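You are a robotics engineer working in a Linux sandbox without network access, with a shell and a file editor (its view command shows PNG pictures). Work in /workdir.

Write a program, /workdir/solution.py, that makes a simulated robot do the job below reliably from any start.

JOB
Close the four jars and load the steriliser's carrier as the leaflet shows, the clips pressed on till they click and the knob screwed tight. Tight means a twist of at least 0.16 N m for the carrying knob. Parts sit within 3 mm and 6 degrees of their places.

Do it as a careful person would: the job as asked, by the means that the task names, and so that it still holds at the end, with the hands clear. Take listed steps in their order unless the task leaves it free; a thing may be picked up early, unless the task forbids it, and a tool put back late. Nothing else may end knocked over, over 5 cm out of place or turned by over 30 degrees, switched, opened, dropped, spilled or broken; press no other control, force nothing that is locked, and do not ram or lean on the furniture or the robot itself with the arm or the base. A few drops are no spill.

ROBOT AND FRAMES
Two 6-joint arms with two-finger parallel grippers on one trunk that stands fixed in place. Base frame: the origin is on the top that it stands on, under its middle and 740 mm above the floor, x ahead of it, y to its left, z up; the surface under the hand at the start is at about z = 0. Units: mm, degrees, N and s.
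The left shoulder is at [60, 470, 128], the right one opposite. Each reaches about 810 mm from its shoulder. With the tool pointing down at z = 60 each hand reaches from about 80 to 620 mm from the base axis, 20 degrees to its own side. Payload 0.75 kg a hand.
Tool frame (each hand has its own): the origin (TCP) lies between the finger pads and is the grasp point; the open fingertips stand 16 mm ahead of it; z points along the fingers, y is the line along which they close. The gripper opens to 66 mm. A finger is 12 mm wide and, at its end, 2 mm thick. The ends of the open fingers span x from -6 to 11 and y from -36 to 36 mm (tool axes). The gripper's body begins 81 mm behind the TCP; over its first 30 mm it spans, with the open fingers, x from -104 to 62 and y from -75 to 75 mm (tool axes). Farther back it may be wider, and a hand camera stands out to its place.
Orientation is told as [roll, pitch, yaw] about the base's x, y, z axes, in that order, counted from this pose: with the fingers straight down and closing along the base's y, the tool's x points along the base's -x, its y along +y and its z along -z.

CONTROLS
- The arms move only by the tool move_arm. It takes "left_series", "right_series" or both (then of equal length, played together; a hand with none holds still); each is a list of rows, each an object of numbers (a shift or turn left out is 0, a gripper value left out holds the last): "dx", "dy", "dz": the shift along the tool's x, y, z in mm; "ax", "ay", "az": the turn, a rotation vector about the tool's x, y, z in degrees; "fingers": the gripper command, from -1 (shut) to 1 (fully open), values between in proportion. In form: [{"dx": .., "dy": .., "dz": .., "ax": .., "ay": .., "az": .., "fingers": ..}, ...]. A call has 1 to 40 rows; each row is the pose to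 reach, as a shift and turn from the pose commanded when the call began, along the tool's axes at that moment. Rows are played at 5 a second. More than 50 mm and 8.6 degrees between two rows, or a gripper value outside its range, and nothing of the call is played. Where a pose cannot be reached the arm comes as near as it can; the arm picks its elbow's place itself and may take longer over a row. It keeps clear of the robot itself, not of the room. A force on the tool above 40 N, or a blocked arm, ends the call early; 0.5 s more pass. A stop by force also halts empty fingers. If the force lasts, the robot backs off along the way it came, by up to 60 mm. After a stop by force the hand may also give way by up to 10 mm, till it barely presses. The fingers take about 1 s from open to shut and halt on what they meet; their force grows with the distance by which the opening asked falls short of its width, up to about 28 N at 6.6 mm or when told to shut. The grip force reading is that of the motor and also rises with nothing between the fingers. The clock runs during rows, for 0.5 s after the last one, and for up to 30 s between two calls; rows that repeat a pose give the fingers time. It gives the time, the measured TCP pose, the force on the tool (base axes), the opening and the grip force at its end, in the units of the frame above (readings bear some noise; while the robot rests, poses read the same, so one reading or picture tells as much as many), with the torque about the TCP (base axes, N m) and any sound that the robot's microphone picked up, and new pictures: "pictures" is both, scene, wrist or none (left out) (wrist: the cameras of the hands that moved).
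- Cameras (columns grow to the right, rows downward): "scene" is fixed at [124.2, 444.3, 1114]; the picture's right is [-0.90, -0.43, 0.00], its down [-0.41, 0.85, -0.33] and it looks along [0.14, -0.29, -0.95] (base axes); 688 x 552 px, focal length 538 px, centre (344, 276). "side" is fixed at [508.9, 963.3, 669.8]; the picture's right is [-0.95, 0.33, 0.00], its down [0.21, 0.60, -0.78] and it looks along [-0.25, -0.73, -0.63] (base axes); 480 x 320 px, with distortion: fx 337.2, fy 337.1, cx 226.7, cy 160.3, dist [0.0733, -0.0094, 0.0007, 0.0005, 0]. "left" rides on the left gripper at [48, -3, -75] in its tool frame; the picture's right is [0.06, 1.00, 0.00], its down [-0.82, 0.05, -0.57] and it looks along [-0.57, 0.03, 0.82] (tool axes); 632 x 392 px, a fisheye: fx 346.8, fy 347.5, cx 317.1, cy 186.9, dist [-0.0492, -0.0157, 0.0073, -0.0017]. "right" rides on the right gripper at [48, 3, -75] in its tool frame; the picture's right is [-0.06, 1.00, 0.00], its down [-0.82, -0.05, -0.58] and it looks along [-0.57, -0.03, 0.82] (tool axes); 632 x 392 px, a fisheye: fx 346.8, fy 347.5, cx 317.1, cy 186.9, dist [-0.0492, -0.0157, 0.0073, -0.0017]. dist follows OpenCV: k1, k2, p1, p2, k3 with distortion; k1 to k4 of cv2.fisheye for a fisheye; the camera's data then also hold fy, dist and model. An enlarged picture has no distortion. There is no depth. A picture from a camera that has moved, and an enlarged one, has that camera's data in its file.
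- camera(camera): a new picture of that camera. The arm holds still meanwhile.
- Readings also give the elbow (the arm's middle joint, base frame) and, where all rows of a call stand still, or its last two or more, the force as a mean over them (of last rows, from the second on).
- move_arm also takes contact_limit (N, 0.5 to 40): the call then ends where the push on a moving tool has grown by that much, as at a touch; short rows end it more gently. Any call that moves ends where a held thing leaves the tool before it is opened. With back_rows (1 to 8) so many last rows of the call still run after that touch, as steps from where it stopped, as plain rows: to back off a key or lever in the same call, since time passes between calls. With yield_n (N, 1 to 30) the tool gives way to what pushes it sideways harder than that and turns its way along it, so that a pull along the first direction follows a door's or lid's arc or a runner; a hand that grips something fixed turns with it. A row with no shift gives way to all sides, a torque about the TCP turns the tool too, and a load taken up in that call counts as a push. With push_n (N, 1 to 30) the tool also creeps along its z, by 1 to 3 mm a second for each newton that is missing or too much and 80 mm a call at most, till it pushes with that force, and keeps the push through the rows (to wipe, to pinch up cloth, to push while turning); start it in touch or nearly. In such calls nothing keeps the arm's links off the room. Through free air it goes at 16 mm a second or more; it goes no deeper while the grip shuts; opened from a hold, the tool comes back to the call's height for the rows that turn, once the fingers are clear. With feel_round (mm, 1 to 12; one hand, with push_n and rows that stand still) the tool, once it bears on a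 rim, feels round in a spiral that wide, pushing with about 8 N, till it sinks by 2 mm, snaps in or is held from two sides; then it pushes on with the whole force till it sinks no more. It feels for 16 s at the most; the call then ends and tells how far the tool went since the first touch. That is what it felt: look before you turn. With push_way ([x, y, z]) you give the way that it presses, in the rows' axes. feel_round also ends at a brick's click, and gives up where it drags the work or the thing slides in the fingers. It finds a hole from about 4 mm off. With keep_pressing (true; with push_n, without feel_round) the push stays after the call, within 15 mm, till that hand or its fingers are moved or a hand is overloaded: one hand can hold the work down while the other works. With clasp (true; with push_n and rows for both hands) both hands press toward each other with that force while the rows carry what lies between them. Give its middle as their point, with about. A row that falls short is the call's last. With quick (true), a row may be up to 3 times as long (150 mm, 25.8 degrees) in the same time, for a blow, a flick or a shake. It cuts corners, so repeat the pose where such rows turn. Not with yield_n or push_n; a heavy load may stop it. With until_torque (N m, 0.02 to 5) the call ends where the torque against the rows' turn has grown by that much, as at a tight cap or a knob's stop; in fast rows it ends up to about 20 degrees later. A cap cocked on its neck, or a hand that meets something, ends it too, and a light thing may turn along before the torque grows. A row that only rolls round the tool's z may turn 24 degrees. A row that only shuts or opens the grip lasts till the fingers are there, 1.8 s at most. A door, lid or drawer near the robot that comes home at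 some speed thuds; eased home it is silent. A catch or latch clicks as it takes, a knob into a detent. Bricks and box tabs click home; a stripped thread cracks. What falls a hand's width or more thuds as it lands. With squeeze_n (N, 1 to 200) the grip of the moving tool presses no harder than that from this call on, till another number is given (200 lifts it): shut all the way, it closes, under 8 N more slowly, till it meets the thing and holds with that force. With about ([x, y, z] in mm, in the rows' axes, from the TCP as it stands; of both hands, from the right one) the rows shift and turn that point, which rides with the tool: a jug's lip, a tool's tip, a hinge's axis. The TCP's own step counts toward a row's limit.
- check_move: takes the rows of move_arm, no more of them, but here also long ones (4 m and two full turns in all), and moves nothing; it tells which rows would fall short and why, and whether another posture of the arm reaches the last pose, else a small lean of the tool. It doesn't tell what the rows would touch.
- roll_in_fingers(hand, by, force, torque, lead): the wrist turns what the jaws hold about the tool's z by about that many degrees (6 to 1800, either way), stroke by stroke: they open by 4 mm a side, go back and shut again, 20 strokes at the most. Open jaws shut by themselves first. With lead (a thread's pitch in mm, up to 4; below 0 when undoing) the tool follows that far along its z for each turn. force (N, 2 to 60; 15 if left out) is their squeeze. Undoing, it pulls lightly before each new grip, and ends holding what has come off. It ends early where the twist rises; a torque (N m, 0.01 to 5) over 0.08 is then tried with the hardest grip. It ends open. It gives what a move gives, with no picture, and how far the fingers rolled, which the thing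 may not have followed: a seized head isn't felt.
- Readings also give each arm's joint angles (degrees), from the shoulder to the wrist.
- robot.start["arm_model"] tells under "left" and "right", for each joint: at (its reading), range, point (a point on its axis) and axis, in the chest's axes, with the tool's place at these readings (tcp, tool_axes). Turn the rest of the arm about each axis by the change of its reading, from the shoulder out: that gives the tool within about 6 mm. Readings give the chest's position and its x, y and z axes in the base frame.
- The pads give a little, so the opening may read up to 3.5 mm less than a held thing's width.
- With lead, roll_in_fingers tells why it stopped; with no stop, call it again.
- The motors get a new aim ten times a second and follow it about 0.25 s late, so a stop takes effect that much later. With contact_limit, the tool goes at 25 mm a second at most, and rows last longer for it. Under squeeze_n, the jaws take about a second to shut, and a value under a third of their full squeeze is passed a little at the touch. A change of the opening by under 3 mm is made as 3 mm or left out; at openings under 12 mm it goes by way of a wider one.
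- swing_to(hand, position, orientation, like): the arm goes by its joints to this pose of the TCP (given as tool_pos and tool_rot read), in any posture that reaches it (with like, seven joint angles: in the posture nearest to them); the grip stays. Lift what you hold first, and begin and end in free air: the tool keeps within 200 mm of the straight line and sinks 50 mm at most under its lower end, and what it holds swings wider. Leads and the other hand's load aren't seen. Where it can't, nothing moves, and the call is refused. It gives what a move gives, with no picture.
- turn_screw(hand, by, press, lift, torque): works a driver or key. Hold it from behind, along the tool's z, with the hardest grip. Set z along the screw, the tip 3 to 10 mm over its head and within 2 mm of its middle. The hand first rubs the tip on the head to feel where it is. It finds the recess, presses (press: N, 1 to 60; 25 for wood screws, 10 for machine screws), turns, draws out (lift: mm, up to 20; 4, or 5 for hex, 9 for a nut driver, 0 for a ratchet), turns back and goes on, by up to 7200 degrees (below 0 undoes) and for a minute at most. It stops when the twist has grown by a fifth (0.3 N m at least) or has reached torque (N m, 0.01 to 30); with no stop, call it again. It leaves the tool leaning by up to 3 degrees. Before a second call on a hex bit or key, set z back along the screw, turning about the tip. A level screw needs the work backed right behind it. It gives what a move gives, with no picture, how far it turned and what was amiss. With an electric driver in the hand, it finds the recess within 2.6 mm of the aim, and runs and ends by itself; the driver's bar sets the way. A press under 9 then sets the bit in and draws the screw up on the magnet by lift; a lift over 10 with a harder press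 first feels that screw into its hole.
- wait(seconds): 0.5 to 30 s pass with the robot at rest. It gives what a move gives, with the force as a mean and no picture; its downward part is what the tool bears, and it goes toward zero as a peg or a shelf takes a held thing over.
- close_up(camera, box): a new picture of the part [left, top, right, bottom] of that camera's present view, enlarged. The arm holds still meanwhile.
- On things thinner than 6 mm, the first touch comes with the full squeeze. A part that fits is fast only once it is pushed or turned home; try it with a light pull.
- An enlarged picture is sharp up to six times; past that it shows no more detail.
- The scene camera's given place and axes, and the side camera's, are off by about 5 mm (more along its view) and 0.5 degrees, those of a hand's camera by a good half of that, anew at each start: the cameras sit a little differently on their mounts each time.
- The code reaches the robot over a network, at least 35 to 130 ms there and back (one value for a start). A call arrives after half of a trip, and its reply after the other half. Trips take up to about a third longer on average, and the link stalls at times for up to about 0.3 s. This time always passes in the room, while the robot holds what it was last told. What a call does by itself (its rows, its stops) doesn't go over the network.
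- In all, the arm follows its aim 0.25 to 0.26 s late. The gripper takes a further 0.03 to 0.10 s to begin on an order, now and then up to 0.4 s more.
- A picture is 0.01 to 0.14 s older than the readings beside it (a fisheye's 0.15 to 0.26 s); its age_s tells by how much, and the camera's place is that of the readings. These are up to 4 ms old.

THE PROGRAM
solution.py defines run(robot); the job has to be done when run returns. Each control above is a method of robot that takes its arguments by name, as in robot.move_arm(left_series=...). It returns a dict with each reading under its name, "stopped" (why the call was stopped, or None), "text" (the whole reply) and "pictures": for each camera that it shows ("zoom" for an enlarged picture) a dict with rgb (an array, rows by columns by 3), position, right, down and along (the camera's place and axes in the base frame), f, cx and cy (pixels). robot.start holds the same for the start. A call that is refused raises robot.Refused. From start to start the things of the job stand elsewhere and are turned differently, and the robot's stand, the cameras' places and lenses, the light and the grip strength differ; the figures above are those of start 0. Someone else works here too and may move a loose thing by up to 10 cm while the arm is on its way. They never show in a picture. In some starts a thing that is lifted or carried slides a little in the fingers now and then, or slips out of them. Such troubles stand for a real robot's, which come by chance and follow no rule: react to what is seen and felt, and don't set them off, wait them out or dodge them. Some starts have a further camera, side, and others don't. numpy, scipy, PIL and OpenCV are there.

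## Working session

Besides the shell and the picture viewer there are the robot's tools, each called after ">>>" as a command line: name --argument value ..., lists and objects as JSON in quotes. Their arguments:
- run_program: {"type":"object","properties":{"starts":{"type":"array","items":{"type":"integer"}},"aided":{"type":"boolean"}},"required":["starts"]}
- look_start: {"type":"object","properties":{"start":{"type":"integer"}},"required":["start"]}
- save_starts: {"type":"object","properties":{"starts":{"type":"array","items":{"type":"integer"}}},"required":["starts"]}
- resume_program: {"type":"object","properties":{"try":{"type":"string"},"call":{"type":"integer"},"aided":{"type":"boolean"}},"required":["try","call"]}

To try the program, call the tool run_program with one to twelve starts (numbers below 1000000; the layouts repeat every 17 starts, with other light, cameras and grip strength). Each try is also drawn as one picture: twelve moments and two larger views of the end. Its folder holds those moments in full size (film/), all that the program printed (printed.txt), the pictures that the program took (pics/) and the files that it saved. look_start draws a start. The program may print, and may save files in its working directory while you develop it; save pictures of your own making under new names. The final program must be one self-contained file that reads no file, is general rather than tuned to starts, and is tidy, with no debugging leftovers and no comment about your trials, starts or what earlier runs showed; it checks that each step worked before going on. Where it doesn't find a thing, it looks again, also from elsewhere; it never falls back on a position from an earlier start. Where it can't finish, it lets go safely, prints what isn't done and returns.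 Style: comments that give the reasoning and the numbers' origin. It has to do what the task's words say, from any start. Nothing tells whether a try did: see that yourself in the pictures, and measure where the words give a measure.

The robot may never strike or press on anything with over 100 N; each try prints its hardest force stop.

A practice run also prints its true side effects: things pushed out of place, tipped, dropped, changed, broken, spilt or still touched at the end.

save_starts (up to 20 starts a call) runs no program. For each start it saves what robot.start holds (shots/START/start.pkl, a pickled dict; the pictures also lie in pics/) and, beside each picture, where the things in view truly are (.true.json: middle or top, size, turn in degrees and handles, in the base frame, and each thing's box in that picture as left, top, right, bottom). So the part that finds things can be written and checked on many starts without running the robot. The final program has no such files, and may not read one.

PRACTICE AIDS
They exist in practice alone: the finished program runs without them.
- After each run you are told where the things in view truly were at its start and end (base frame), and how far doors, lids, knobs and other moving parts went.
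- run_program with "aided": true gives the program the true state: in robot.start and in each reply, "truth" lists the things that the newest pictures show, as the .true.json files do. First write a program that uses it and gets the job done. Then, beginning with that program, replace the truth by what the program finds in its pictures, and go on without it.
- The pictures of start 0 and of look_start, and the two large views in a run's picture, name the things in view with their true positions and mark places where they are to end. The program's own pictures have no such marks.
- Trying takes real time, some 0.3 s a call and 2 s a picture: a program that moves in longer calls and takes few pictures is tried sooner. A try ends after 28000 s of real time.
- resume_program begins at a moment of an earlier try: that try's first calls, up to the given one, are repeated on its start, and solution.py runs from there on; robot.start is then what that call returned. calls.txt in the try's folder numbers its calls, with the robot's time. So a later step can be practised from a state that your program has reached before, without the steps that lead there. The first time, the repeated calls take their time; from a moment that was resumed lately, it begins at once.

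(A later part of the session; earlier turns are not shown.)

>>> run_program --starts '[366,367,368,369,370,371,372,373,374,375,376,377]' --aided true

```text
start 366: the program ran to its end; ended at 1784 s after 1102 calls; force stops 0; side effects: none; picture: runs/062_start366/film.png
truly, at the start (base frame, mm): jar carrier middle [390.0, 50.0, 74.0], turned -90.0 degrees; cherry jar middle [424.0, 514.0, 41.0], turned -162.0 degrees; rubber seal middle [197.0, -14.0, 18.0], turned 176.0 degrees; glass lid middle [312.0, 224.0, 9.0], turned -161.0 degrees; bean jar middle [148.0, 192.0, 41.0], turned -8.0 degrees; rubber seal middle [191.0, -97.0, 18.0], turned 176.0 degrees; glass lid middle [514.0, 219.0, 9.0], turned -99.0 degrees; mirabelle jar middle [518.0, 326.0, 41.0], turned 26.0 degrees; rubber seal middle [185.0, -181.0, 18.0], turned 176.0 degrees; glass lid middle [206.0, 99.0, 9.0], turned -119.0 degrees; damson jar middle [361.0, 337.0, 41.0], turned -62.0 degrees; rubber seal middle [180.0, -265.0, 18.0], turned 176.0 degrees; glass lid middle [526.0, 462.0, 9.0], turned 52.0 degrees; preserving thermometer middle [555.0, -122.0, 98.0], turned -101.0 degrees; spring clip middle [618.0, 49.0, 7.0], turned -179.0 degrees; spring clip middle [644.0, -17.0, 7.0], turned 5.0 degrees
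truly, at the end (base frame, mm): jar carrier middle [390.0, 50.0, 74.0], turned -90.0 degrees; cherry jar middle [437.0, 98.0, 53.0], turned 90.0 degrees; rubber seal middle [347.0, 94.0, 92.0], turned -45.0 degrees; glass lid middle [437.0, 98.0, 95.0], turned -117.0 degrees; bean jar middle [437.0, 4.0, 53.0], turned -149.0 degrees; rubber seal middle [440.0, 101.0, 92.0], turned 45.0 degrees; glass lid middle [344.0, 97.0, 95.0], turned -131.0 degrees; mirabelle jar middle [344.0, 97.0, 53.0], turned -17.0 degrees; rubber seal middle [348.0, 6.0, 92.0], turned 33.0 degrees; glass lid middle [437.0, 5.0, 95.0], turned -117.0 degrees; damson jar middle [344.0, 4.0, 53.0], turned -149.0 degrees; rubber seal middle [440.0, 0.0, 92.0], turned -45.0 degrees; glass lid middle [345.0, 3.0, 95.0], turned -53.0 degrees; preserving thermometer middle [478.0, 50.0, 104.0], turned -99.0 degrees; spring clip middle [437.0, 98.0, 99.0], turned 90.0 degrees; spring clip middle [344.0, 97.0, 99.0], turned 90.0 degrees
Trouble: the clip is not where it was
Trouble: the clip is not where it was
The jars are closed and the carrier is loaded.

start 367: the program ran to its end; ended at 1909 s after 1149 calls; force stops 1, the hardest at 40 N; side effects: none; picture: runs/062_start367/film.png
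truly, at the start (base frame, mm): jar carrier middle [340.0, 0.0, 74.0], turned -90.0 degrees; cherry jar middle [364.0, 403.0, 41.0], turned 56.0 degrees; rubber seal middle [243.0, -190.0, 18.0], turned 179.0 degrees; glass lid middle [162.0, 120.0, 9.0], turned 128.0 degrees; bean jar middle [141.0, 217.0, 41.0], turned 41.0 degrees; rubber seal middle [241.0, -274.0, 18.0], turned 179.0 degrees; glass lid middle [308.0, 555.0, 9.0], turned 176.0 degrees; mirabelle jar middle [479.0, 512.0, 41.0], turned 149.0 degrees; rubber seal middle [239.0, -358.0, 18.0], turned 179.0 degrees; glass lid middle [415.0, 209.0, 9.0], turned -156.0 degrees; damson jar middle [514.0, -40.0, 41.0], turned -107.0 degrees; rubber seal middle [236.0, -442.0, 18.0], turned 179.0 degrees; glass lid middle [162.0, 340.0, 9.0], turned 170.0 degrees; preserving thermometer middle [357.0, -196.0, 98.0], turned -106.0 degrees; spring clip middle [87.0, -129.0, 7.0], turned 161.0 degrees; spring clip middle [410.0, -313.0, 7.0], turned -117.0 degrees
truly, at the end (base frame, mm): jar carrier middle [411.0, 62.0, 74.0], turned -89.0 degrees; cherry jar middle [457.0, 109.0, 53.0], turned 85.0 degrees; rubber seal middle [370.0, 18.0, 92.0], turned 44.0 degrees; glass lid middle [362.0, 109.0, 95.0], turned 154.0 degrees; bean jar middle [458.0, 15.0, 53.0], turned -101.0 degrees; rubber seal middle [462.0, 12.0, 92.0], turned -44.0 degrees; glass lid middle [366.0, 15.0, 95.0], turned 160.0 degrees; mirabelle jar middle [362.0, 108.0, 53.0], turned 86.0 degrees; rubber seal middle [365.0, 105.0, 92.0], turned -49.0 degrees; glass lid middle [457.0, 109.0, 95.0], turned -80.0 degrees; damson jar middle [366.0, 15.0, 53.0], turned -107.0 degrees; rubber seal middle [460.0, 112.0, 92.0], turned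 46.0 degrees; glass lid middle [458.0, 14.0, 95.0], turned 34.0 degrees; preserving thermometer middle [499.0, 63.0, 104.0], turned -156.0 degrees; spring clip middle [362.0, 108.0, 99.0], turned 90.0 degrees; spring clip middle [458.0, 15.0, 99.0], turned 91.0 degrees
Trouble: the left camera's views of the carrier do not agree
Trouble: the right arm was stopped: stopped in row 2 (right hand): the force on the tool passed its limit at 40 N (the readings are from after the stop); the commanded pose is now the measured one
The jars are closed and the carrier is loaded.

start 368: the program ran to its end; ended at 1733 s after 1129 calls; force stops 0; side effects: none; picture: runs/062_start368/film.png
truly, at the start (base frame, mm): jar carrier middle [390.0, -50.0, 74.0], turned -90.0 degrees; cherry jar middle [284.0, 204.0, 41.0], turned 57.0 degrees; rubber seal middle [195.0, -242.0, 18.0], turned -169.0 degrees; glass lid middle [187.0, -109.0, 9.0], turned 163.0 degrees; bean jar middle [325.0, 102.0, 41.0], turned -92.0 degrees; rubber seal middle [211.0, -325.0, 18.0], turned -169.0 degrees; glass lid middle [351.0, 435.0, 9.0], turned -137.0 degrees; mirabelle jar middle [207.0, 348.0, 41.0], turned -136.0 degrees; rubber seal middle [227.0, -407.0, 18.0], turned -169.0 degrees; glass lid middle [428.0, 152.0, 9.0], turned -131.0 degrees; damson jar middle [446.0, 255.0, 41.0], turned 152.0 degrees; rubber seal middle [243.0, -490.0, 18.0], turned -169.0 degrees; glass lid middle [159.0, 46.0, 9.0], turned 54.0 degrees; preserving thermometer middle [581.0, -211.0, 98.0], turned -120.0 degrees; spring clip middle [627.0, -89.0, 7.0], turned 13.0 degrees; spring clip middle [615.0, -319.0, 7.0], turned -162.0 degrees
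truly, at the end (base frame, mm): jar carrier middle [390.0, -50.0, 74.0], turned -90.0 degrees; cherry jar middle [436.0, -2.0, 53.0], turned -74.0 degrees; rubber seal middle [440.0, -101.0, 92.0], turned -45.0 degrees; glass lid middle [344.0, -95.0, 95.0], turned 148.0 degrees; bean jar middle [436.0, -97.0, 53.0], turned -16.0 degrees; rubber seal middle [347.0, -92.0, 92.0], turned 44.0 degrees; glass lid middle [436.0, -3.0, 95.0], turned -30.0 degrees; mirabelle jar middle [343.0, -2.0, 53.0], turned -146.0 degrees; rubber seal middle [440.0, 1.0, 92.0], turned 45.0 degrees; glass lid middle [343.0, -3.0, 95.0], turned -115.0 degrees; damson jar middle [344.0, -96.0, 53.0], turned 36.0 degrees; rubber seal middle [346.0, -5.0, 92.0], turned -46.0 degrees; glass lid middle [436.0, -97.0, 95.0], turned -29.0 degrees; preserving thermometer middle [478.0, -50.0, 104.0], turned 0.0 degrees; spring clip middle [436.0, -97.0, 99.0], turned -91.0 degrees; spring clip middle [344.0, -96.0, 99.0], turned 90.0 degrees
Trouble: the right hand has met something
The jars are closed and the carrier is loaded.

start 369: the program ran to its end; ended at 2248 s after 1262 calls; force stops 0; side effects: none; picture: runs/062_start369/film.png
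truly, at the start (base frame, mm): jar carrier middle [343.0, 39.0, 74.0], turned -1.0 degrees; cherry jar middle [442.0, 546.0, 41.0], turned 7.0 degrees; rubber seal middle [280.0, -140.0, 18.0], turned -179.0 degrees; glass lid middle [543.0, -72.0, 9.0], turned -2.0 degrees; bean jar middle [461.0, 317.0, 41.0], turned -91.0 degrees; rubber seal middle [281.0, -223.0, 18.0], turned -179.0 degrees; glass lid middle [120.0, 300.0, 9.0], turned 149.0 degrees; mirabelle jar middle [536.0, 223.0, 41.0], turned -59.0 degrees; rubber seal middle [283.0, -307.0, 18.0], turned -179.0 degrees; glass lid middle [403.0, 220.0, 9.0], turned 28.0 degrees; damson jar middle [322.0, 330.0, 41.0], turned 22.0 degrees; rubber seal middle [284.0, -391.0, 18.0], turned -179.0 degrees; glass lid middle [267.0, 499.0, 9.0], turned -9.0 degrees; preserving thermometer middle [533.0, -165.0, 98.0], turned -88.0 degrees; spring clip middle [615.0, 8.0, 7.0], turned 164.0 degrees; spring clip middle [113.0, -121.0, 7.0], turned -75.0 degrees
truly, at the end (base frame, mm): jar carrier middle [343.0, 39.0, 74.0], turned -1.0 degrees; cherry jar middle [296.0, 86.0, 53.0], turned -73.0 degrees; rubber seal middle [301.0, -4.0, 92.0], turned 44.0 degrees; glass lid middle [390.0, -8.0, 96.0], turned 89.0 degrees; bean jar middle [391.0, 84.0, 53.0], turned -180.0 degrees; rubber seal middle [387.0, -4.0, 93.0], turned 123.0 degrees; glass lid middle [392.0, 84.0, 95.0], turned -138.0 degrees; mirabelle jar middle [297.0, -7.0, 53.0], turned -139.0 degrees; rubber seal middle [396.0, 88.0, 92.0], turned 43.0 degrees; glass lid middle [297.0, -8.0, 95.0], turned 34.0 degrees; damson jar middle [390.0, -8.0, 53.0], turned 27.0 degrees; rubber seal middle [292.0, 90.0, 92.0], turned 135.0 degrees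; glass lid middle [295.0, 87.0, 95.0], turned -72.0 degrees; preserving thermometer middle [533.0, -165.0, 98.0], turned -88.0 degrees; spring clip middle [296.0, 86.0, 99.0], turned -1.0 degrees; spring clip middle [297.0, -7.0, 99.0], turned 179.0 degrees
Trouble: the left arm was stopped: stopped in row 6 (left hand): the held thing left the tool; the commanded pose is now the measured one
Trouble: the lid is not where it was
Trouble: the clip hangs askew
Trouble: the clip is not where it was
Trouble: the damson jar is not where it was
Trouble: the damson jar is not where it was
Trouble: the damson jar is not where it was
Gave up: no damson jar is to be found
Not done: damson jar not in place (1); clip not in place (1); knob not in place (1); thermometer not in place (1); knob not tight

start 370: the program ran to its end; ended at 1861 s after 1153 calls; force stops 0; side effects: none; picture: runs/062_start370/film.png
truly, at the start (base frame, mm): jar carrier middle [390.0, 50.0, 74.0], turned -90.0 degrees; cherry jar middle [442.0, 525.0, 41.0], turned -126.0 degrees; rubber seal middle [271.0, -117.0, 18.0], turned -177.0 degrees; glass lid middle [428.0, 320.0, 9.0], turned 131.0 degrees; bean jar middle [428.0, 223.0, 41.0], turned -35.0 degrees; rubber seal middle [274.0, -201.0, 18.0], turned -177.0 degrees; glass lid middle [202.0, 509.0, 9.0], turned -125.0 degrees; mirabelle jar middle [128.0, 240.0, 41.0], turned 91.0 degrees; rubber seal middle [278.0, -285.0, 18.0], turned -177.0 degrees; glass lid middle [301.0, 302.0, 9.0], turned 179.0 degrees; damson jar middle [426.0, 415.0, 41.0], turned -84.0 degrees; rubber seal middle [282.0, -369.0, 18.0], turned -177.0 degrees; glass lid middle [222.0, 198.0, 9.0], turned 167.0 degrees; preserving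 thermometer middle [396.0, -172.0, 98.0], turned -99.0 degrees; spring clip middle [650.0, -128.0, 7.0], turned -135.0 degrees; spring clip middle [600.0, 12.0, 7.0], turned -116.0 degrees
truly, at the end (base frame, mm): jar carrier middle [390.0, 50.0, 74.0], turned -90.0 degrees; cherry jar middle [437.0, 96.0, 53.0], turned -112.0 degrees; rubber seal middle [440.0, 99.0, 92.0], turned 43.0 degrees; glass lid middle [436.0, 96.0, 95.0], turned 145.0 degrees; bean jar middle [437.0, 5.0, 53.0], turned 149.0 degrees; rubber seal middle [346.0, 8.0, 92.0], turned 46.0 degrees; glass lid middle [436.0, 4.0, 95.0], turned -6.0 degrees; mirabelle jar middle [343.0, 96.0, 53.0], turned 116.0 degrees; rubber seal middle [441.0, 1.0, 92.0], turned -45.0 degrees; glass lid middle [343.0, 97.0, 95.0], turned 159.0 degrees; damson jar middle [343.0, 4.0, 53.0], turned -172.0 degrees; rubber seal middle [346.0, 93.0, 92.0], turned -51.0 degrees; glass lid middle [343.0, 3.0, 95.0], turned 139.0 degrees; preserving thermometer middle [478.0, 50.0, 104.0], turned -143.0 degrees; spring clip middle [343.0, 96.0, 99.0], turned 89.0 degrees; spring clip middle [437.0, 96.0, 99.0], turned 89.0 degrees
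Trouble: the left hand has met something
The jars are closed and the carrier is loaded.

start 371: the program ran to its end; ended at 1782 s after 1085 calls; force stops 0; side effects: none; picture: runs/062_start371/film.png
truly, at the start (base frame, mm): jar carrier middle [327.0, -4.0, 74.0], turned -93.0 degrees; cherry jar middle [54.0, 149.0, 41.0], turned 1.0 degrees; rubber seal middle [240.0, -174.0, 18.0], turned 180.0 degrees; glass lid middle [433.0, 244.0, 9.0], turned -58.0 degrees; bean jar middle [344.0, 197.0, 41.0], turned -10.0 degrees; rubber seal middle [240.0, -258.0, 18.0], turned 180.0 degrees; glass lid middle [269.0, 406.0, 9.0], turned -175.0 degrees; mirabelle jar middle [467.0, 469.0, 41.0], turned -119.0 degrees; rubber seal middle [240.0, -342.0, 18.0], turned 180.0 degrees; glass lid middle [83.0, 331.0, 9.0], turned -11.0 degrees; damson jar middle [316.0, 320.0, 41.0], turned 19.0 degrees; rubber seal middle [240.0, -426.0, 18.0], turned 180.0 degrees; glass lid middle [255.0, 199.0, 9.0], turned -150.0 degrees; preserving thermometer middle [347.0, -281.0, 98.0], turned -86.0 degrees; spring clip middle [597.0, -32.0, 7.0], turned 7.0 degrees; spring clip middle [73.0, -163.0, 7.0], turned -157.0 degrees
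truly, at the end (base frame, mm): jar carrier middle [326.0, -4.0, 74.0], turned -92.0 degrees; cherry jar middle [375.0, 40.0, 53.0], turned -34.0 degrees; rubber seal middle [283.0, -45.0, 92.0], turned 42.0 degrees; glass lid middle [375.0, 40.0, 95.0], turned -135.0 degrees; bean jar middle [371.0, -53.0, 53.0], turned -159.0 degrees; rubber seal middle [287.0, 40.0, 92.0], turned -47.0 degrees; glass lid middle [279.0, -49.0, 95.0], turned -147.0 degrees; mirabelle jar middle [283.0, 44.0, 53.0], turned 156.0 degrees; rubber seal middle [375.0, -58.0, 92.0], turned -47.0 degrees; glass lid middle [371.0, -54.0, 95.0], turned -148.0 degrees; damson jar middle [279.0, -49.0, 53.0], turned -132.0 degrees; rubber seal middle [379.0, 44.0, 92.0], turned 42.0 degrees; glass lid middle [283.0, 44.0, 95.0], turned -151.0 degrees; preserving thermometer middle [415.0, -8.0, 104.0], turned -41.0 degrees; spring clip middle [371.0, -53.0, 99.0], turned -92.0 degrees; spring clip middle [283.0, 44.0, 99.0], turned 89.0 degrees
Trouble: the mirabelle jar is not where it was
The jars are closed and the carrier is loaded.

start 372: the program ran to its end; ended at 1873 s after 1087 calls; force stops 0; side effects: none; picture: runs/062_start372/film.png
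truly, at the start (base frame, mm): jar carrier middle [420.0, -49.0, 74.0], turned -91.0 degrees; cherry jar middle [220.0, 66.0, 41.0], turned 126.0 degrees; rubber seal middle [202.0, -246.0, 18.0], turned -164.0 degrees; glass lid middle [313.0, 187.0, 9.0], turned -174.0 degrees; bean jar middle [223.0, -35.0, 41.0], turned 2.0 degrees; rubber seal middle [225.0, -327.0, 18.0], turned -164.0 degrees; glass lid middle [425.0, 517.0, 9.0], turned 27.0 degrees; mirabelle jar middle [216.0, 215.0, 41.0], turned 41.0 degrees; rubber seal middle [248.0, -408.0, 18.0], turned -164.0 degrees; glass lid middle [494.0, 225.0, 9.0], turned 12.0 degrees; damson jar middle [402.0, 307.0, 41.0], turned 91.0 degrees; rubber seal middle [271.0, -489.0, 18.0], turned -164.0 degrees; glass lid middle [244.0, 323.0, 9.0], turned -92.0 degrees; preserving thermometer middle [542.0, -304.0, 98.0], turned -96.0 degrees; spring clip middle [574.0, -104.0, 7.0], turned -111.0 degrees; spring clip middle [234.0, -112.0, 7.0], turned 175.0 degrees
truly, at the end (base frame, mm): jar carrier middle [419.0, -49.0, 74.0], turned -90.0 degrees; cherry jar middle [467.0, -4.0, 53.0], turned -119.0 degrees; rubber seal middle [471.0, -101.0, 92.0], turned -45.0 degrees; glass lid middle [467.0, -97.0, 95.0], turned -142.0 degrees; bean jar middle [466.0, -97.0, 53.0], turned 12.0 degrees; rubber seal middle [375.0, -6.0, 92.0], turned -45.0 degrees; glass lid middle [373.0, -96.0, 95.0], turned 133.0 degrees; mirabelle jar middle [372.0, -2.0, 53.0], turned 75.0 degrees; rubber seal middle [472.0, 0.0, 92.0], turned 45.0 degrees; glass lid middle [372.0, -3.0, 95.0], turned 14.0 degrees; damson jar middle [373.0, -95.0, 53.0], turned -152.0 degrees; rubber seal middle [377.0, -91.0, 92.0], turned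 46.0 degrees; glass lid middle [467.0, -4.0, 95.0], turned 44.0 degrees; preserving thermometer middle [507.0, -50.0, 104.0], turned 176.0 degrees; spring clip middle [466.0, -97.0, 99.0], turned 90.0 degrees; spring clip middle [372.0, -2.0, 99.0], turned 90.0 degrees
The jars are closed and the carrier is loaded.

start 373: the program ran to its end; ended at 2211 s after 1327 calls; force stops 0; side effects: none; picture: runs/062_start373/film.png
truly, at the start (base frame, mm): jar carrier middle [372.0, 24.0, 74.0], turned -74.0 degrees; cherry jar middle [461.0, 507.0, 41.0], turned -172.0 degrees; rubber seal middle [236.0, -193.0, 18.0], turned -178.0 degrees; glass lid middle [142.0, 43.0, 9.0], turned 118.0 degrees; bean jar middle [447.0, 224.0, 41.0], turned 40.0 degrees; rubber seal middle [238.0, -277.0, 18.0], turned -178.0 degrees; glass lid middle [299.0, 252.0, 9.0], turned 12.0 degrees; mirabelle jar middle [152.0, 335.0, 41.0], turned 40.0 degrees; rubber seal middle [240.0, -361.0, 18.0], turned -178.0 degrees; glass lid middle [126.0, 201.0, 9.0], turned -18.0 degrees; damson jar middle [454.0, 400.0, 41.0], turned 60.0 degrees; rubber seal middle [243.0, -445.0, 18.0], turned -178.0 degrees; glass lid middle [342.0, 365.0, 9.0], turned -32.0 degrees; preserving thermometer middle [576.0, -114.0, 98.0], turned -130.0 degrees; spring clip middle [23.0, -301.0, 7.0], turned -40.0 degrees; spring clip middle [551.0, -239.0, 7.0], turned 67.0 degrees
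truly, at the end (base frame, mm): jar carrier middle [370.0, 24.0, 74.0], turned -73.0 degrees; cherry jar middle [402.0, 83.0, 53.0], turned 90.0 degrees; rubber seal middle [342.0, -29.0, 92.0], turned 63.0 degrees; glass lid middle [429.0, -8.0, 95.0], turned 161.0 degrees; bean jar middle [429.0, -8.0, 53.0], turned 175.0 degrees; rubber seal middle [317.0, 53.0, 92.0], turned -28.0 degrees; glass lid middle [403.0, 83.0, 95.0], turned -40.0 degrees; mirabelle jar middle [313.0, 55.0, 53.0], turned 38.0 degrees; rubber seal middle [434.0, -10.0, 92.0], turned -28.0 degrees; glass lid middle [340.0, -34.0, 95.0], turned 153.0 degrees; damson jar middle [339.0, -35.0, 53.0], turned 136.0 degrees; rubber seal middle [405.0, 87.0, 92.0], turned 51.0 degrees; glass lid middle [312.0, 55.0, 95.0], turned -28.0 degrees; preserving thermometer middle [454.0, 50.0, 104.0], turned -137.0 degrees; spring clip middle [313.0, 55.0, 99.0], turned 107.0 degrees; spring clip middle [339.0, -35.0, 99.0], turned 108.0 degrees
Trouble: the lid is not held as it should be
Trouble: the lid is not where it was
Trouble: the right arm was stopped: stopped in row 6 (right hand): the held thing left the tool; the commanded pose is now the measured one
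Trouble: the lid is not where it was
Trouble: the lid is not held as it should be
Trouble: the lid is not held as it should be
Trouble: the lid is not held as it should be
Trouble: the lid hangs askew
Trouble: the lid is not where it was
The jars are closed and the carrier is loaded.

start 374: the program ran to its end; ended at 1929 s after 1132 calls; force stops 0; side effects: none; picture: runs/062_start374/film.png
truly, at the start (base frame, mm): jar carrier middle [374.0, 45.0, 74.0], turned -92.0 degrees; cherry jar middle [193.0, 301.0, 41.0], turned -99.0 degrees; rubber seal middle [223.0, -137.0, 18.0], turned 178.0 degrees; glass lid middle [552.0, 182.0, 9.0], turned 3.0 degrees; bean jar middle [488.0, 333.0, 41.0], turned 152.0 degrees; rubber seal middle [220.0, -221.0, 18.0], turned 178.0 degrees; glass lid middle [178.0, 41.0, 9.0], turned 155.0 degrees; mirabelle jar middle [474.0, 588.0, 41.0], turned 169.0 degrees; rubber seal middle [217.0, -305.0, 18.0], turned 178.0 degrees; glass lid middle [425.0, 451.0, 9.0], turned 24.0 degrees; damson jar middle [554.0, 74.0, 41.0], turned 128.0 degrees; rubber seal middle [214.0, -389.0, 18.0], turned 178.0 degrees; glass lid middle [209.0, 419.0, 9.0], turned 134.0 degrees; preserving thermometer middle [573.0, -156.0, 98.0], turned -92.0 degrees; spring clip middle [649.0, -237.0, 7.0], turned 86.0 degrees; spring clip middle [551.0, -19.0, 7.0], turned -44.0 degrees
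truly, at the end (base frame, mm): jar carrier middle [374.0, 46.0, 74.0], turned -92.0 degrees; cherry jar middle [422.0, 90.0, 53.0], turned -43.0 degrees; rubber seal middle [427.0, 94.0, 92.0], turned 42.0 degrees; glass lid middle [419.0, -4.0, 95.0], turned -1.0 degrees; bean jar middle [419.0, -4.0, 53.0], turned -54.0 degrees; rubber seal middle [332.0, 89.0, 92.0], turned -66.0 degrees; glass lid middle [330.0, 94.0, 95.0], turned 160.0 degrees; mirabelle jar middle [330.0, 94.0, 53.0], turned 88.0 degrees; rubber seal middle [423.0, -8.0, 92.0], turned -46.0 degrees; glass lid middle [423.0, 90.0, 95.0], turned 21.0 degrees; damson jar middle [326.0, 1.0, 53.0], turned 164.0 degrees; rubber seal middle [330.0, 5.0, 92.0], turned 43.0 degrees; glass lid middle [327.0, 1.0, 95.0], turned 60.0 degrees; preserving thermometer middle [462.0, 43.0, 104.0], turned -96.0 degrees; spring clip middle [422.0, 90.0, 99.0], turned -92.0 degrees; spring clip middle [330.0, 94.0, 99.0], turned -92.0 degrees
Trouble: the clip is not where it was
The jars are closed and the carrier is loaded.

start 375: the program ran to its end; ended at 1739 s after 1086 calls; force stops 0; side effects: none; picture: runs/062_start375/film.png
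truly, at the start (base frame, mm): jar carrier middle [189.0, 20.0, 74.0], turned 168.0 degrees; cherry jar middle [491.0, 249.0, 41.0], turned 135.0 degrees; rubber seal middle [246.0, -193.0, 18.0], turned 180.0 degrees; glass lid middle [432.0, 152.0, 9.0], turned 85.0 degrees; bean jar middle [441.0, 21.0, 41.0], turned -140.0 degrees; rubber seal middle [245.0, -277.0, 18.0], turned 180.0 degrees; glass lid middle [45.0, 261.0, 9.0], turned -31.0 degrees; mirabelle jar middle [262.0, 522.0, 41.0], turned -23.0 degrees; rubber seal middle [245.0, -361.0, 18.0], turned 180.0 degrees; glass lid middle [184.0, 273.0, 9.0], turned 97.0 degrees; damson jar middle [480.0, 412.0, 41.0], turned 40.0 degrees; rubber seal middle [245.0, -445.0, 18.0], turned 180.0 degrees; glass lid middle [347.0, 313.0, 9.0], turned -41.0 degrees; preserving thermometer middle [568.0, -118.0, 98.0], turned -87.0 degrees; spring clip middle [77.0, -177.0, 7.0], turned -4.0 degrees; spring clip middle [453.0, -485.0, 7.0], turned 175.0 degrees
truly, at the end (base frame, mm): jar carrier middle [189.0, 20.0, 74.0], turned 168.0 degrees; cherry jar middle [225.0, -34.0, 53.0], turned 92.0 degrees; rubber seal middle [227.0, -39.0, 92.0], turned -58.0 degrees; glass lid middle [245.0, 57.0, 95.0], turned 28.0 degrees; bean jar middle [133.0, -15.0, 53.0], turned -108.0 degrees; rubber seal middle [157.0, 71.0, 92.0], turned -57.0 degrees; glass lid middle [225.0, -35.0, 95.0], turned -14.0 degrees; mirabelle jar middle [245.0, 56.0, 53.0], turned -158.0 degrees; rubber seal middle [241.0, 54.0, 92.0], turned -148.0 degrees; glass lid middle [133.0, -16.0, 95.0], turned 57.0 degrees; damson jar middle [154.0, 75.0, 53.0], turned -29.0 degrees; rubber seal middle [127.0, -18.0, 92.0], turned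 -145.0 degrees; glass lid middle [154.0, 75.0, 95.0], turned -82.0 degrees; preserving thermometer middle [171.0, -66.0, 104.0], turned 66.0 degrees; spring clip middle [225.0, -34.0, 99.0], turned -12.0 degrees; spring clip middle [154.0, 75.0, 99.0], turned 168.0 degrees
The jars are closed and the carrier is loaded.

start 376: the program ran to its end; ended at 1774 s after 1061 calls; force stops 0; side effects: none; picture: runs/062_start376/film.png
truly, at the start (base frame, mm): jar carrier middle [395.0, -51.0, 74.0], turned -89.0 degrees; cherry jar middle [403.0, 212.0, 41.0], turned -27.0 degrees; rubber seal middle [283.0, -239.0, 18.0], turned -180.0 degrees; glass lid middle [330.0, 116.0, 9.0], turned 75.0 degrees; bean jar middle [203.0, -9.0, 41.0], turned 116.0 degrees; rubber seal middle [284.0, -323.0, 18.0], turned -180.0 degrees; glass lid middle [172.0, 246.0, 9.0], turned -145.0 degrees; mirabelle jar middle [399.0, 389.0, 41.0], turned -34.0 degrees; rubber seal middle [285.0, -407.0, 18.0], turned -180.0 degrees; glass lid middle [527.0, 275.0, 9.0], turned -50.0 degrees; damson jar middle [267.0, 240.0, 41.0], turned 66.0 degrees; rubber seal middle [285.0, -491.0, 18.0], turned -180.0 degrees; glass lid middle [208.0, 424.0, 9.0], turned 13.0 degrees; preserving thermometer middle [509.0, -225.0, 98.0], turned -105.0 degrees; spring clip middle [581.0, -41.0, 7.0], turned -123.0 degrees; spring clip middle [387.0, -320.0, 7.0], turned 153.0 degrees
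truly, at the end (base frame, mm): jar carrier middle [395.0, -51.0, 74.0], turned -89.0 degrees; cherry jar middle [440.0, -4.0, 53.0], turned -163.0 degrees; rubber seal middle [355.0, -95.0, 92.0], turned 46.0 degrees; glass lid middle [443.0, -96.0, 95.0], turned 91.0 degrees; bean jar middle [443.0, -96.0, 53.0], turned 140.0 degrees; rubber seal middle [447.0, -100.0, 92.0], turned -44.0 degrees; glass lid middle [440.0, -5.0, 95.0], turned 98.0 degrees; mirabelle jar middle [347.0, -6.0, 53.0], turned -37.0 degrees; rubber seal middle [352.0, -9.0, 92.0], turned -44.0 degrees; glass lid middle [348.0, -7.0, 95.0], turned -124.0 degrees; damson jar middle [351.0, -99.0, 53.0], turned -114.0 degrees; rubber seal middle [443.0, -1.0, 92.0], turned 46.0 degrees; glass lid middle [352.0, -99.0, 95.0], turned 180.0 degrees; preserving thermometer middle [483.0, -48.0, 104.0], turned -119.0 degrees; spring clip middle [443.0, -96.0, 99.0], turned -89.0 degrees; spring clip middle [347.0, -6.0, 99.0], turned 91.0 degrees
The jars are closed and the carrier is loaded.

start 377: the program ran to its end; ended at 1892 s after 1149 calls; force stops 0; side effects: none; picture: runs/062_start377/film.png
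truly, at the start (base frame, mm): jar carrier middle [347.0, 91.0, 74.0], turned -88.0 degrees; cherry jar middle [232.0, 567.0, 41.0], turned 160.0 degrees; rubber seal middle [232.0, -103.0, 18.0], turned 170.0 degrees; glass lid middle [458.0, 374.0, 9.0], turned -13.0 degrees; bean jar middle [138.0, 280.0, 41.0], turned 84.0 degrees; rubber seal middle [218.0, -186.0, 18.0], turned 170.0 degrees; glass lid middle [432.0, 288.0, 9.0], turned -95.0 degrees; mirabelle jar middle [365.0, 589.0, 41.0], turned 24.0 degrees; rubber seal middle [203.0, -269.0, 18.0], turned 170.0 degrees; glass lid middle [309.0, 258.0, 9.0], turned 96.0 degrees; damson jar middle [409.0, 491.0, 41.0], turned 161.0 degrees; rubber seal middle [189.0, -352.0, 18.0], turned 170.0 degrees; glass lid middle [239.0, 391.0, 9.0], turned -2.0 degrees; preserving thermometer middle [491.0, -96.0, 98.0], turned -92.0 degrees; spring clip middle [192.0, 0.0, 7.0], turned -108.0 degrees; spring clip middle [618.0, 1.0, 7.0], turned -87.0 degrees
truly, at the end (base frame, mm): jar carrier middle [347.0, 91.0, 74.0], turned -88.0 degrees; cherry jar middle [392.0, 139.0, 53.0], turned 38.0 degrees; rubber seal middle [395.0, 144.0, 92.0], turned 53.0 degrees; glass lid middle [394.0, 46.0, 95.0], turned -56.0 degrees; bean jar middle [395.0, 46.0, 53.0], turned 93.0 degrees; rubber seal middle [306.0, 45.0, 92.0], turned 47.0 degrees; glass lid middle [392.0, 140.0, 95.0], turned -56.0 degrees; mirabelle jar middle [299.0, 136.0, 53.0], turned -60.0 degrees; rubber seal middle [398.0, 43.0, 92.0], turned -42.0 degrees; glass lid middle [299.0, 136.0, 95.0], turned 82.0 degrees; damson jar middle [302.0, 42.0, 53.0], turned 53.0 degrees; rubber seal middle [302.0, 133.0, 92.0], turned -44.0 degrees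; glass lid middle [302.0, 41.0, 95.0], turned -60.0 degrees; preserving thermometer middle [435.0, 94.0, 104.0], turned -2.0 degrees; spring clip middle [302.0, 42.0, 99.0], turned 92.0 degrees; spring clip middle [392.0, 139.0, 99.0], turned -88.0 degrees
The jars are closed and the carrier is loaded.
```

```bash
cd /workdir; for d in runs/062*; do echo == $d; grep -A14 FAKE $d/out.txt | grep -E 'FAKE|UNDER|TAB|measure|truth|SQUARED|pinched' | cut -c1-170; done
```

```text
== runs/062_start366
[514] FAKE 11
[519]   pinched 56.4 [-0.03  0.89 -2.58]
[525] measure seal moved [ 1.14  1.35  0.25 -0.27  0.27 -1.5 ] score 0.58 seen 1.00
[525] UNDER LID [1.76 0.17 1.25] -1.5029684995034245 43.085209855061876
[525]    truth rubber seal [348.0, 6.0, 92.0] 34.0 1 [90.0, 95.0]
[525]    truth glass lid [345.0, 2.0, 96.0] -52.0 1 [87.0, 105.0]
[533] measure clip moved [ 2.6   9.97 -2.43  0.36  0.02 -7.11] score 0.17 seen 0.90
[535] measure clip moved [-5.79 32.21  1.69 -0.22 -0.07  0.21] score 0.20 seen 0.50
== runs/062_start367
[551] FAKE 6
[556]   pinched 56.6 [-0.99  0.9  -2.57]
[562] measure seal moved [-0.11  0.34 -0.17 -0.16 -0.07 -0.83] score 0.63 seen 1.00
[562] UNDER LID [-0.32  0.16  0.83] -0.8268310050580112 -45.257148370333155
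[562]    truth rubber seal [365.0, 104.0, 92.0] -50.0 0 [90.0, 94.0]
[562]    truth glass lid [363.0, 108.0, 95.0] 154.0 0 [87.0, 104.0]
[566] measure lid moved [-0.28 -0.38  0.22  0.04 -0.05  0.06] score 0.96 seen 1.00
[571] measure lid moved [-0.09  0.21  0.26  0.03  0.05 -0.54] score 0.97 seen 1.00
== runs/062_start368
[432] FAKE -7
[437]   pinched 55.1 [ 0.32 -1.19 -1.31]
[443] measure seal moved [-1.34 -0.57 -0.58 -0.09 -0.18  1.52] score 0.56 seen 1.00
[445] measure seal moved [-1.42 -0.6  -0.52 -0.19 -0.19  7.23] score 0.72 seen 1.00
[445] UNDER LID [-0.6  -1.42  0.48] 7.234894146863724 -37.23342606529129
[445]    truth rubber seal [442.0, -99.0, 92.0] -38.0 0 [90.0, 94.0]
[450]   pinched 56.3 [-0.25  0.21 -1.52]
[453] SQUARED under lid
[465] measure lid moved [-2.37 -1.55 -0.45 -0.   -0.02  0.3 ] score 0.90 seen 1.00
== runs/062_start369
[601] FAKE 11
[606]   pinched 56.0 [ 0.33 -0.32  0.39]
[612] measure seal moved [ 0.49 -0.74  0.61  0.45 -0.09  0.37] score 0.62 seen 1.00
[612] UNDER LID [-0.87  0.16  1.61] 0.3690232537151985 134.37525597737852
[612]    truth rubber seal [387.0, -4.0, 93.0] 123.0 1 [91.0, 95.0]
[612]    truth glass lid [390.0, -8.0, 96.0] 89.0 1 [87.0, 105.0]
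[616] measure clip moved [ 0.07 -0.08 -0.87  0.82  0.08  0.92] score 0.64 seen 1.00
[621] measure clip moved [ 1.26  0.15 -0.58 -0.02 -0.03  0.23] score 0.62 seen 0.55
== runs/062_start370
[475] FAKE 6
[480]   pinched 55.5 [-0.43  1.02 -0.08]
[486] measure seal moved [-1.2   0.58 -0.24 -0.16 -0.16 -0.08] score 0.60 seen 1.00
[486] UNDER LID [-1.26 -0.43  0.76] -0.07688552350583677 -44.813173036719256
[486]    truth rubber seal [346.0, 93.0, 92.0] -51.0 0 [90.0, 94.0]
[486]    truth glass lid [343.0, 97.0, 95.0] 159.0 0 [87.0, 104.0]
[490] measure lid moved [ 0.11 -0.13  0.28 -0.03  0.22  0.07] score 0.88 seen 1.00
[495] measure lid moved [ 0.18  0.02  0.03  0.07 -0.03 -0.76] score 0.90 seen 1.00
== runs/062_start371
[535] FAKE -7
[541]   pinched 55.7 [-0.06 -0.23 -0.91]
[548] measure seal moved [-0.96  0.4  -0.69 -0.05  0.02  1.97] score 0.54 seen 1.00
[550] measure seal moved [-1.32  0.31 -0.79 -0.06  0.    6.7 ] score 0.69 seen 1.00
[550] UNDER LID [-1.12 -0.77  0.21] 6.699712630224752 -40.93456904626617
[550]    truth rubber seal [376.0, -57.0, 92.0] -41.0 0 [90.0, 94.0]
[556]   pinched 56.4 [-0.31  0.26 -1.62]
[559] SQUARED under lid
[572] measure lid moved [ 0.11  0.22 -0.02  0.02 -0.13 -0.  ] score 0.90 seen 1.00
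== runs/062_start372
[443] FAKE 20
[448]   pinched 56.3 [-0.85  0.44  0.37]
[454] TAB -21 0.4843007432857659 0.7640180948996701
[454] measure seal moved [  0.07  -0.65   0.7    1.8   -0.28 -20.5 ] score 0.76 seen 1.00
[454] UNDER LID [ 0.51 -0.41  1.7 ] -20.490007237072803 -65.41882948936524
[454]    truth rubber seal [469.0, -102.0, 93.0] -66.0 2 [89.0, 96.0]
[461]   pinched 56.0 [-0.39 -0.55 -2.54]
[464] SQUARED under lid
== runs/062_start373
[502] FAKE 11
[507]   pinched 56.2 [-0.53 -0.05 -2.19]
[513] measure seal moved [-0.12  1.26 -0.57  0.03 -0.07  1.2 ] score 0.63 seen 1.00
[513] UNDER LID [1.04 0.72 0.43] 1.2005918205430817 61.957895018149976
[513]    truth rubber seal [408.0, 86.0, 92.0] 51.0 0 [90.0, 94.0]
[513]    truth glass lid [405.0, 81.0, 95.0] -41.0 0 [87.0, 104.0]
[521] measure lid moved [-0.36  0.12  0.61 -0.04  0.07 -0.05] score 0.98 seen 1.00
[528] measure lid moved [ 0.17  0.16 -0.36 -0.04 -0.03  0.79] score 0.98 seen 1.00
== runs/062_start374
[501] FAKE 20
[506]   pinched 56.5 [ 0.6   0.42 -0.27]
[513] measure seal moved [ 0.64  0.81  0.36 -0.08 -0.07  0.17] score 0.59 seen 1.00
[513] UNDER LID [-0.16  1.02  1.36] 0.1715156497374437 -47.000176917289096
[513]    truth rubber seal [332.0, 90.0, 93.0] -66.0 1 [91.0, 95.0]
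[513]    truth glass lid [330.0, 94.0, 96.0] 160.0 1 [87.0, 105.0]
[517] measure lid moved [-0.73 -0.42  0.31  0.02  0.09  0.39] score 0.96 seen 1.00
[522] measure lid moved [-0.15 -0.01 -0.19 -0.02  0.01 -0.32] score 0.96 seen 1.00
== runs/062_start375
[523] FAKE 6
[528]   pinched 55.4 [-0.13  0.3  -0.6 ]
[534] TAB -6 0.5904918799907536 0.7597024898416499
[534] measure seal moved [-0.54  0.09 -0.54 -0.33 -0.06 -5.73] score 0.76 seen 1.00
[534] UNDER LID [-0.37 -0.4   0.46] -5.730502394354431 -62.827682601666986
[534]    truth rubber seal [227.0, -41.0, 92.0] -63.0 0 [90.0, 94.0]
[539]   pinched 56.6 [-0.46  0.36 -2.68]
[542] SQUARED under lid
[554] measure lid moved [-0.35  0.56 -0.13  0.16 -0.03  0.42] score 0.94 seen 1.00
== runs/062_start376
[470] FAKE 11
[475]   pinched 56.3 [0.74 0.04 0.26]
[481] TAB -11 0.6424871890881838 0.8423737927681474
[481] measure seal moved [ -0.94  -0.18   0.25   0.71   0.19 -10.33] score 0.84 seen 1.00
[481] UNDER LID [-0.57 -0.78  1.25] -10.329341173521556 -53.492698754647655
[481]    truth rubber seal [446.0, -100.0, 92.0] -54.0 1 [90.0, 95.0]
[486]   pinched 56.4 [-0.08 -0.34 -3.16]
[489] SQUARED under lid
[501] measure lid moved [ 0.86 -1.25 -0.2  -0.15 -0.01 -0.14] score 0.91 seen 1.00
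== runs/062_start377
[441] FAKE -7
[449]   pinched 55.8 [ 0.27  0.42 -0.71]
[456] measure seal moved [-2.36 -0.94 -0.61  0.08 -0.14  0.49] score 0.64 seen 1.00
[456] UNDER LID [-2.3   1.08  0.39] 0.49425321596214644 47.52294324298981
[456]    truth rubber seal [395.0, 143.0, 92.0] 53.0 0 [90.0, 94.0]
[456]    truth glass lid [392.0, 139.0, 95.0] -56.0 0 [87.0, 104.0]
[460] measure lid moved [ 0.04 -0.08  0.45  0.05  0.1   0.7 ] score 0.96 seen 1.00
[465] measure lid moved [ 0.24  0.37 -0.19  0.01  0.01  0.94] score 0.96 seen 1.00
```

```bash
cd /workdir && cat src/f_shapes.py; grep -n -A32 'def tab_turn' src/g_find.py; grep -n -B2 -A22 'def with_tab' src/g_find.py
```

```text
# ---------------------------------------------------------------------------------------------
# The things, as measured in close-ups from many sides
# ---------------------------------------------------------------------------------------------

def darkness(colours):
    return -np.minimum(colours.mean(-1), 110)


def finger_shape(opening):
    """The three edges of each finger that the hand camera sees against the background."""
    (left, *_, tip_left), (_, right, _, tip_right), (inner, *_, tip_inner), (_, outer, _, tip_outer) = (
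        finger_outline(opening, [-40, -20, 0, 16]))
    lines = [([tip_right - 1, tip_inner, 16], [tip_left + 1, tip_inner, 16], [0, -1, 1]),
             ([tip_left, tip_inner, 16], [left, inner, -40], [-1, -1, 0]),
             ([tip_right, tip_outer, 16], [right, outer, -20], [1, 1, 0])]
    return Shape(*(edge(*(np.multiply(v, [1, side, 1]) for v in (start, end, out, out)), (1, 1, 1), step=1.5)
                   for start, end, out in lines for side in (1, -1)), tone=darkness)


# The carrier's frame has the thermometer's tube on its y axis. Its tray stands on feet, 6 mm high.
RING_RADIUS, RING_TOP, TUBE_Y, TUBE_TOP = 66.05, 26.0, 88.05, 62.1
FLOOR, SEAT_LEVEL, RIM_TOP, WASHER_TOP, STUD_TOP = 9.0, 12.0, 22.0, 135.0, 147.0
RINGS = turn("z", [45, 135, 225, 315]) @ shift(RING_RADIUS)
CARRIER_SHAPE = Shape(
    lathe((0, 6, UNSEEN), (107, 6, (0, 0.3, 0)), (107, RIM_TOP, SHARP), (102.9, RIM_TOP, SHARP),
          (102.9, FLOOR, UNSEEN), step=6),
    moved(RINGS, lathe((29.8, FLOOR, UNSEEN), (29.8, RING_TOP, SHARP), (27.9, RING_TOP, SHARP), (27.9, FLOOR, HOLLOW),
                       (0, FLOOR, UNSEEN), step=4)),
    moved(shift(0, TUBE_Y), lathe((11.2, RING_TOP, UNSEEN), (11.2, TUBE_TOP, SHARP), (9.65, TUBE_TOP, SHARP),
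                                  (9.65, FLOOR, UNSEEN), step=2)),
    lathe((3.95, 46, UNSEEN), (3.95, 121, OUTLINE), (3.95, 122, UNSEEN), step=5),
    lathe((0, 132, UNSEEN), (9, 132, OUTLINE), (9, 134.4, SOFT), (3.9, WASHER_TOP, UNSEEN), (3.9, 146, OUTLINE),
          (3, STUD_TOP, SOFT), (0, STUD_TOP, UNSEEN), step=1.5))


def orangeness(colours):
    """High on a seal, and about nothing on wood, steel and glass."""
    return colours @ np.float32([1.0, -1.6, 0.6])


def greenness(colours):
    """Clear glass hardly differs in brightness from what lies behind it, but it tints it green."""
    tint = cv2.GaussianBlur(colours @ np.float32([-0.3, 1, -0.7]) / (colours[..., 1] + 10), (0, 0), 0.8)
    return np.clip(1200 * (tint - np.median(tint[::4, ::4])), -70, 150)


def brightness(colours):
    return colours[..., 0]


def warmth(colours):
    return colours @ np.float32([1.5, 0.0, -1.5])


# Round things have their origin in the middle of their underside.
JAR_SHAPE = Shape(lathe(
    (0, 0, UNSEEN), (24, 0, (0, 0.6, 0)), (25.7, 2.5, (0, 0.6, 0)), (25.7, 68, (0, 0.1, 0)), (28.6, 72, OUTLINE),
    (28.6, 77, OUTLINE), (0, 77, UNSEEN)), tone=greenness, clear=True)
# From close above, the thin wall hardly shows and the fruit's edges mislead; the flange is plain.
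FLANGE_SHAPE = Shape(lathe((0, 72, UNSEEN), (28.6, 72, OUTLINE), (28.6, 77, OUTLINE), (0, 77, UNSEEN), step=1.5),
                     tone=greenness, clear=True)
LID_SHAPE = Shape(lathe(
    (0, 0, UNSEEN), (15.5, 0, (0.4, 0.4, 0.4)), (18.2, 6.9, (0.3, 0.3, 0.3)), (28.5, 6.9, (0.2, 1, 0.2)),
    (28.5, 15.4, (0, 1, 0.2)), (27, 17, (0, 1, 0.3)), (0, 17, UNSEEN)))
KNOB_SHAPE = Shape(lathe(
    (0, 0, UNSEEN), (11, 0, (0, 0.6, 0)), (11, 19.3, UNSEEN), (18, 19.3, (0, 0.5, 0)), (18, 29, OUTLINE),
    (17.4, 31.5, OUTLINE), (15.6, 33, OUTLINE), (0, 33, UNSEEN), step=1.5), tone=darkness)
# The thermometer's steel foot mirrors what is round it, so only its scale and its cap count.
CAP_LEVEL = 177.0
CAP_SHAPE = Shape(lathe((0, -6.2, UNSEEN), (8.5, -6.2, OUTLINE), (8.5, 6.3, OUTLINE), (7.9, 7, OUTLINE), (0, 7, UNSEEN),
                        step=1.2))
THERMOMETER_SHAPE = Shape(moved(shift(0, 0, CAP_LEVEL), CAP_SHAPE.edges),
                          lathe((0, 55.8, UNSEEN), (7.25, 55.8, OUTLINE), (7.25, 58, UNSEEN), step=1.2),
                          lathe((7.25, 56, UNSEEN), (7.25, 160, OUTLINE), step=4))


def seal_shape():
    """The ring, with its tab along x."""
    ring = lathe((23.1, 0.4, UNSEEN), (28.6, 0.4, OUTLINE), (28.6, 2.8, OUTLINE), (23.1, 2.8, OUTLINE),
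                 (23.1, 0.4, OUTLINE), (28.6, 0.4, UNSEEN))
    tab = cuboid(26, 39.3, -5, 5, 1, 2.4, OUTLINE, step=0.8)
    return Shape(ring[(ring[:, 0] < 25) | (np.abs(ring[:, 1]) > 6)], tab[tab[:, 0] > 29.5], tone=orangeness)


def clip_shape():
    """The bar along x with its origin under the middle, the legs below and the block on top."""
    leg = [(29.8, 0), (29.8, -17), (32.8, -23.4), (34, -23.4), (32.4, 1.6)]
    band = prism(leg + [(-x, z) for x, z in leg[::-1]], -7, 7, SOFT, step=2)
    top = cuboid(-13.1, 13.1, -6.8, 6.8, 1.6, 10.4, SOFT, step=1.5)
    return Shape(moved(turn("x", 90), band), top[top[:, 2] > 2])


def stand_shape():
    body = cuboid(-28, 28, -28, 28, 5, 45, SOFT)
    return Shape(cuboid(-39.8, 39.8, -39.8, 39.8, 1, 5, OUTLINE), body[body[:, 2] > 5.1],
                 lathe((12, 45, UNSEEN), (8, 45, SOFT), (8, 30, UNSEEN)))


RACK_SHAPE = Shape(cuboid(-40, 40, -166, 166, 0, 5, OUTLINE, step=5), tone=warmth)
# An A3 sheet that leans back by 30 degrees; its origin is the middle of its lower edge.
LEAFLET_SHAPE = Shape(moved(turn("y", 30), cuboid(0, 1, -210, 210, 0, 301, OUTLINE, step=8)), tone=brightness)


222:def tab_turn(view, pose):
223-    """The turn that brings a seal's tab to where the picture shows the ring's colour beside the ring."""
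224-    angles = np.arange(-180, 180)
225-    ring, tabs = (view.pixels(apply(pose @ turn("z", angles), grid(*spans, [2.5])))
226-                  for spans in (([25.8], [0]), ([32, 35, 38], [-4, -2, 0, 2, 4])))
227-    hue = np.median(cv2.cvtColor(view.sample(view.colours, ring), cv2.COLOR_RGB2HSV)[..., 0])
228-    filled = np.mean(has_hue(hue, 6)(view.sample(view.colours, tabs)) * view.shows(tabs), 1)
229-    return angles[ndimage.gaussian_filter1d(filled, 2, mode="wrap").argmax()] if filled.max() > 0.5 else 0
230-
231-
232-def ways_to_lie(thing, levels, tips):
233-    """The poses at this thing's place: in each of its rests, on each level, and leaning by the tips."""
234-    kind = thing.kind
235-    rested = np.vstack([turn("z", rest.turns) @ rest.pose for rest in (*kind.rests, *kind.fallen)])
236-    poses = np.vstack([rested, *(turn("z", around) @ turn("y", tip) @ turn("z", -around) @ rested
237-                                 for tip in tips for around in range(0, 360, 45))])
238-    points = apply(poses, kind.points[::5])
239-    low, high = points.min(1), points.max(1)
240-    aside = thing.middle[:2] - (low + high)[:, :2] / 2
241-    return np.vstack([shift(*aside.T, level - low[:, 2]) @ poses for level in levels])
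242-
243-
```

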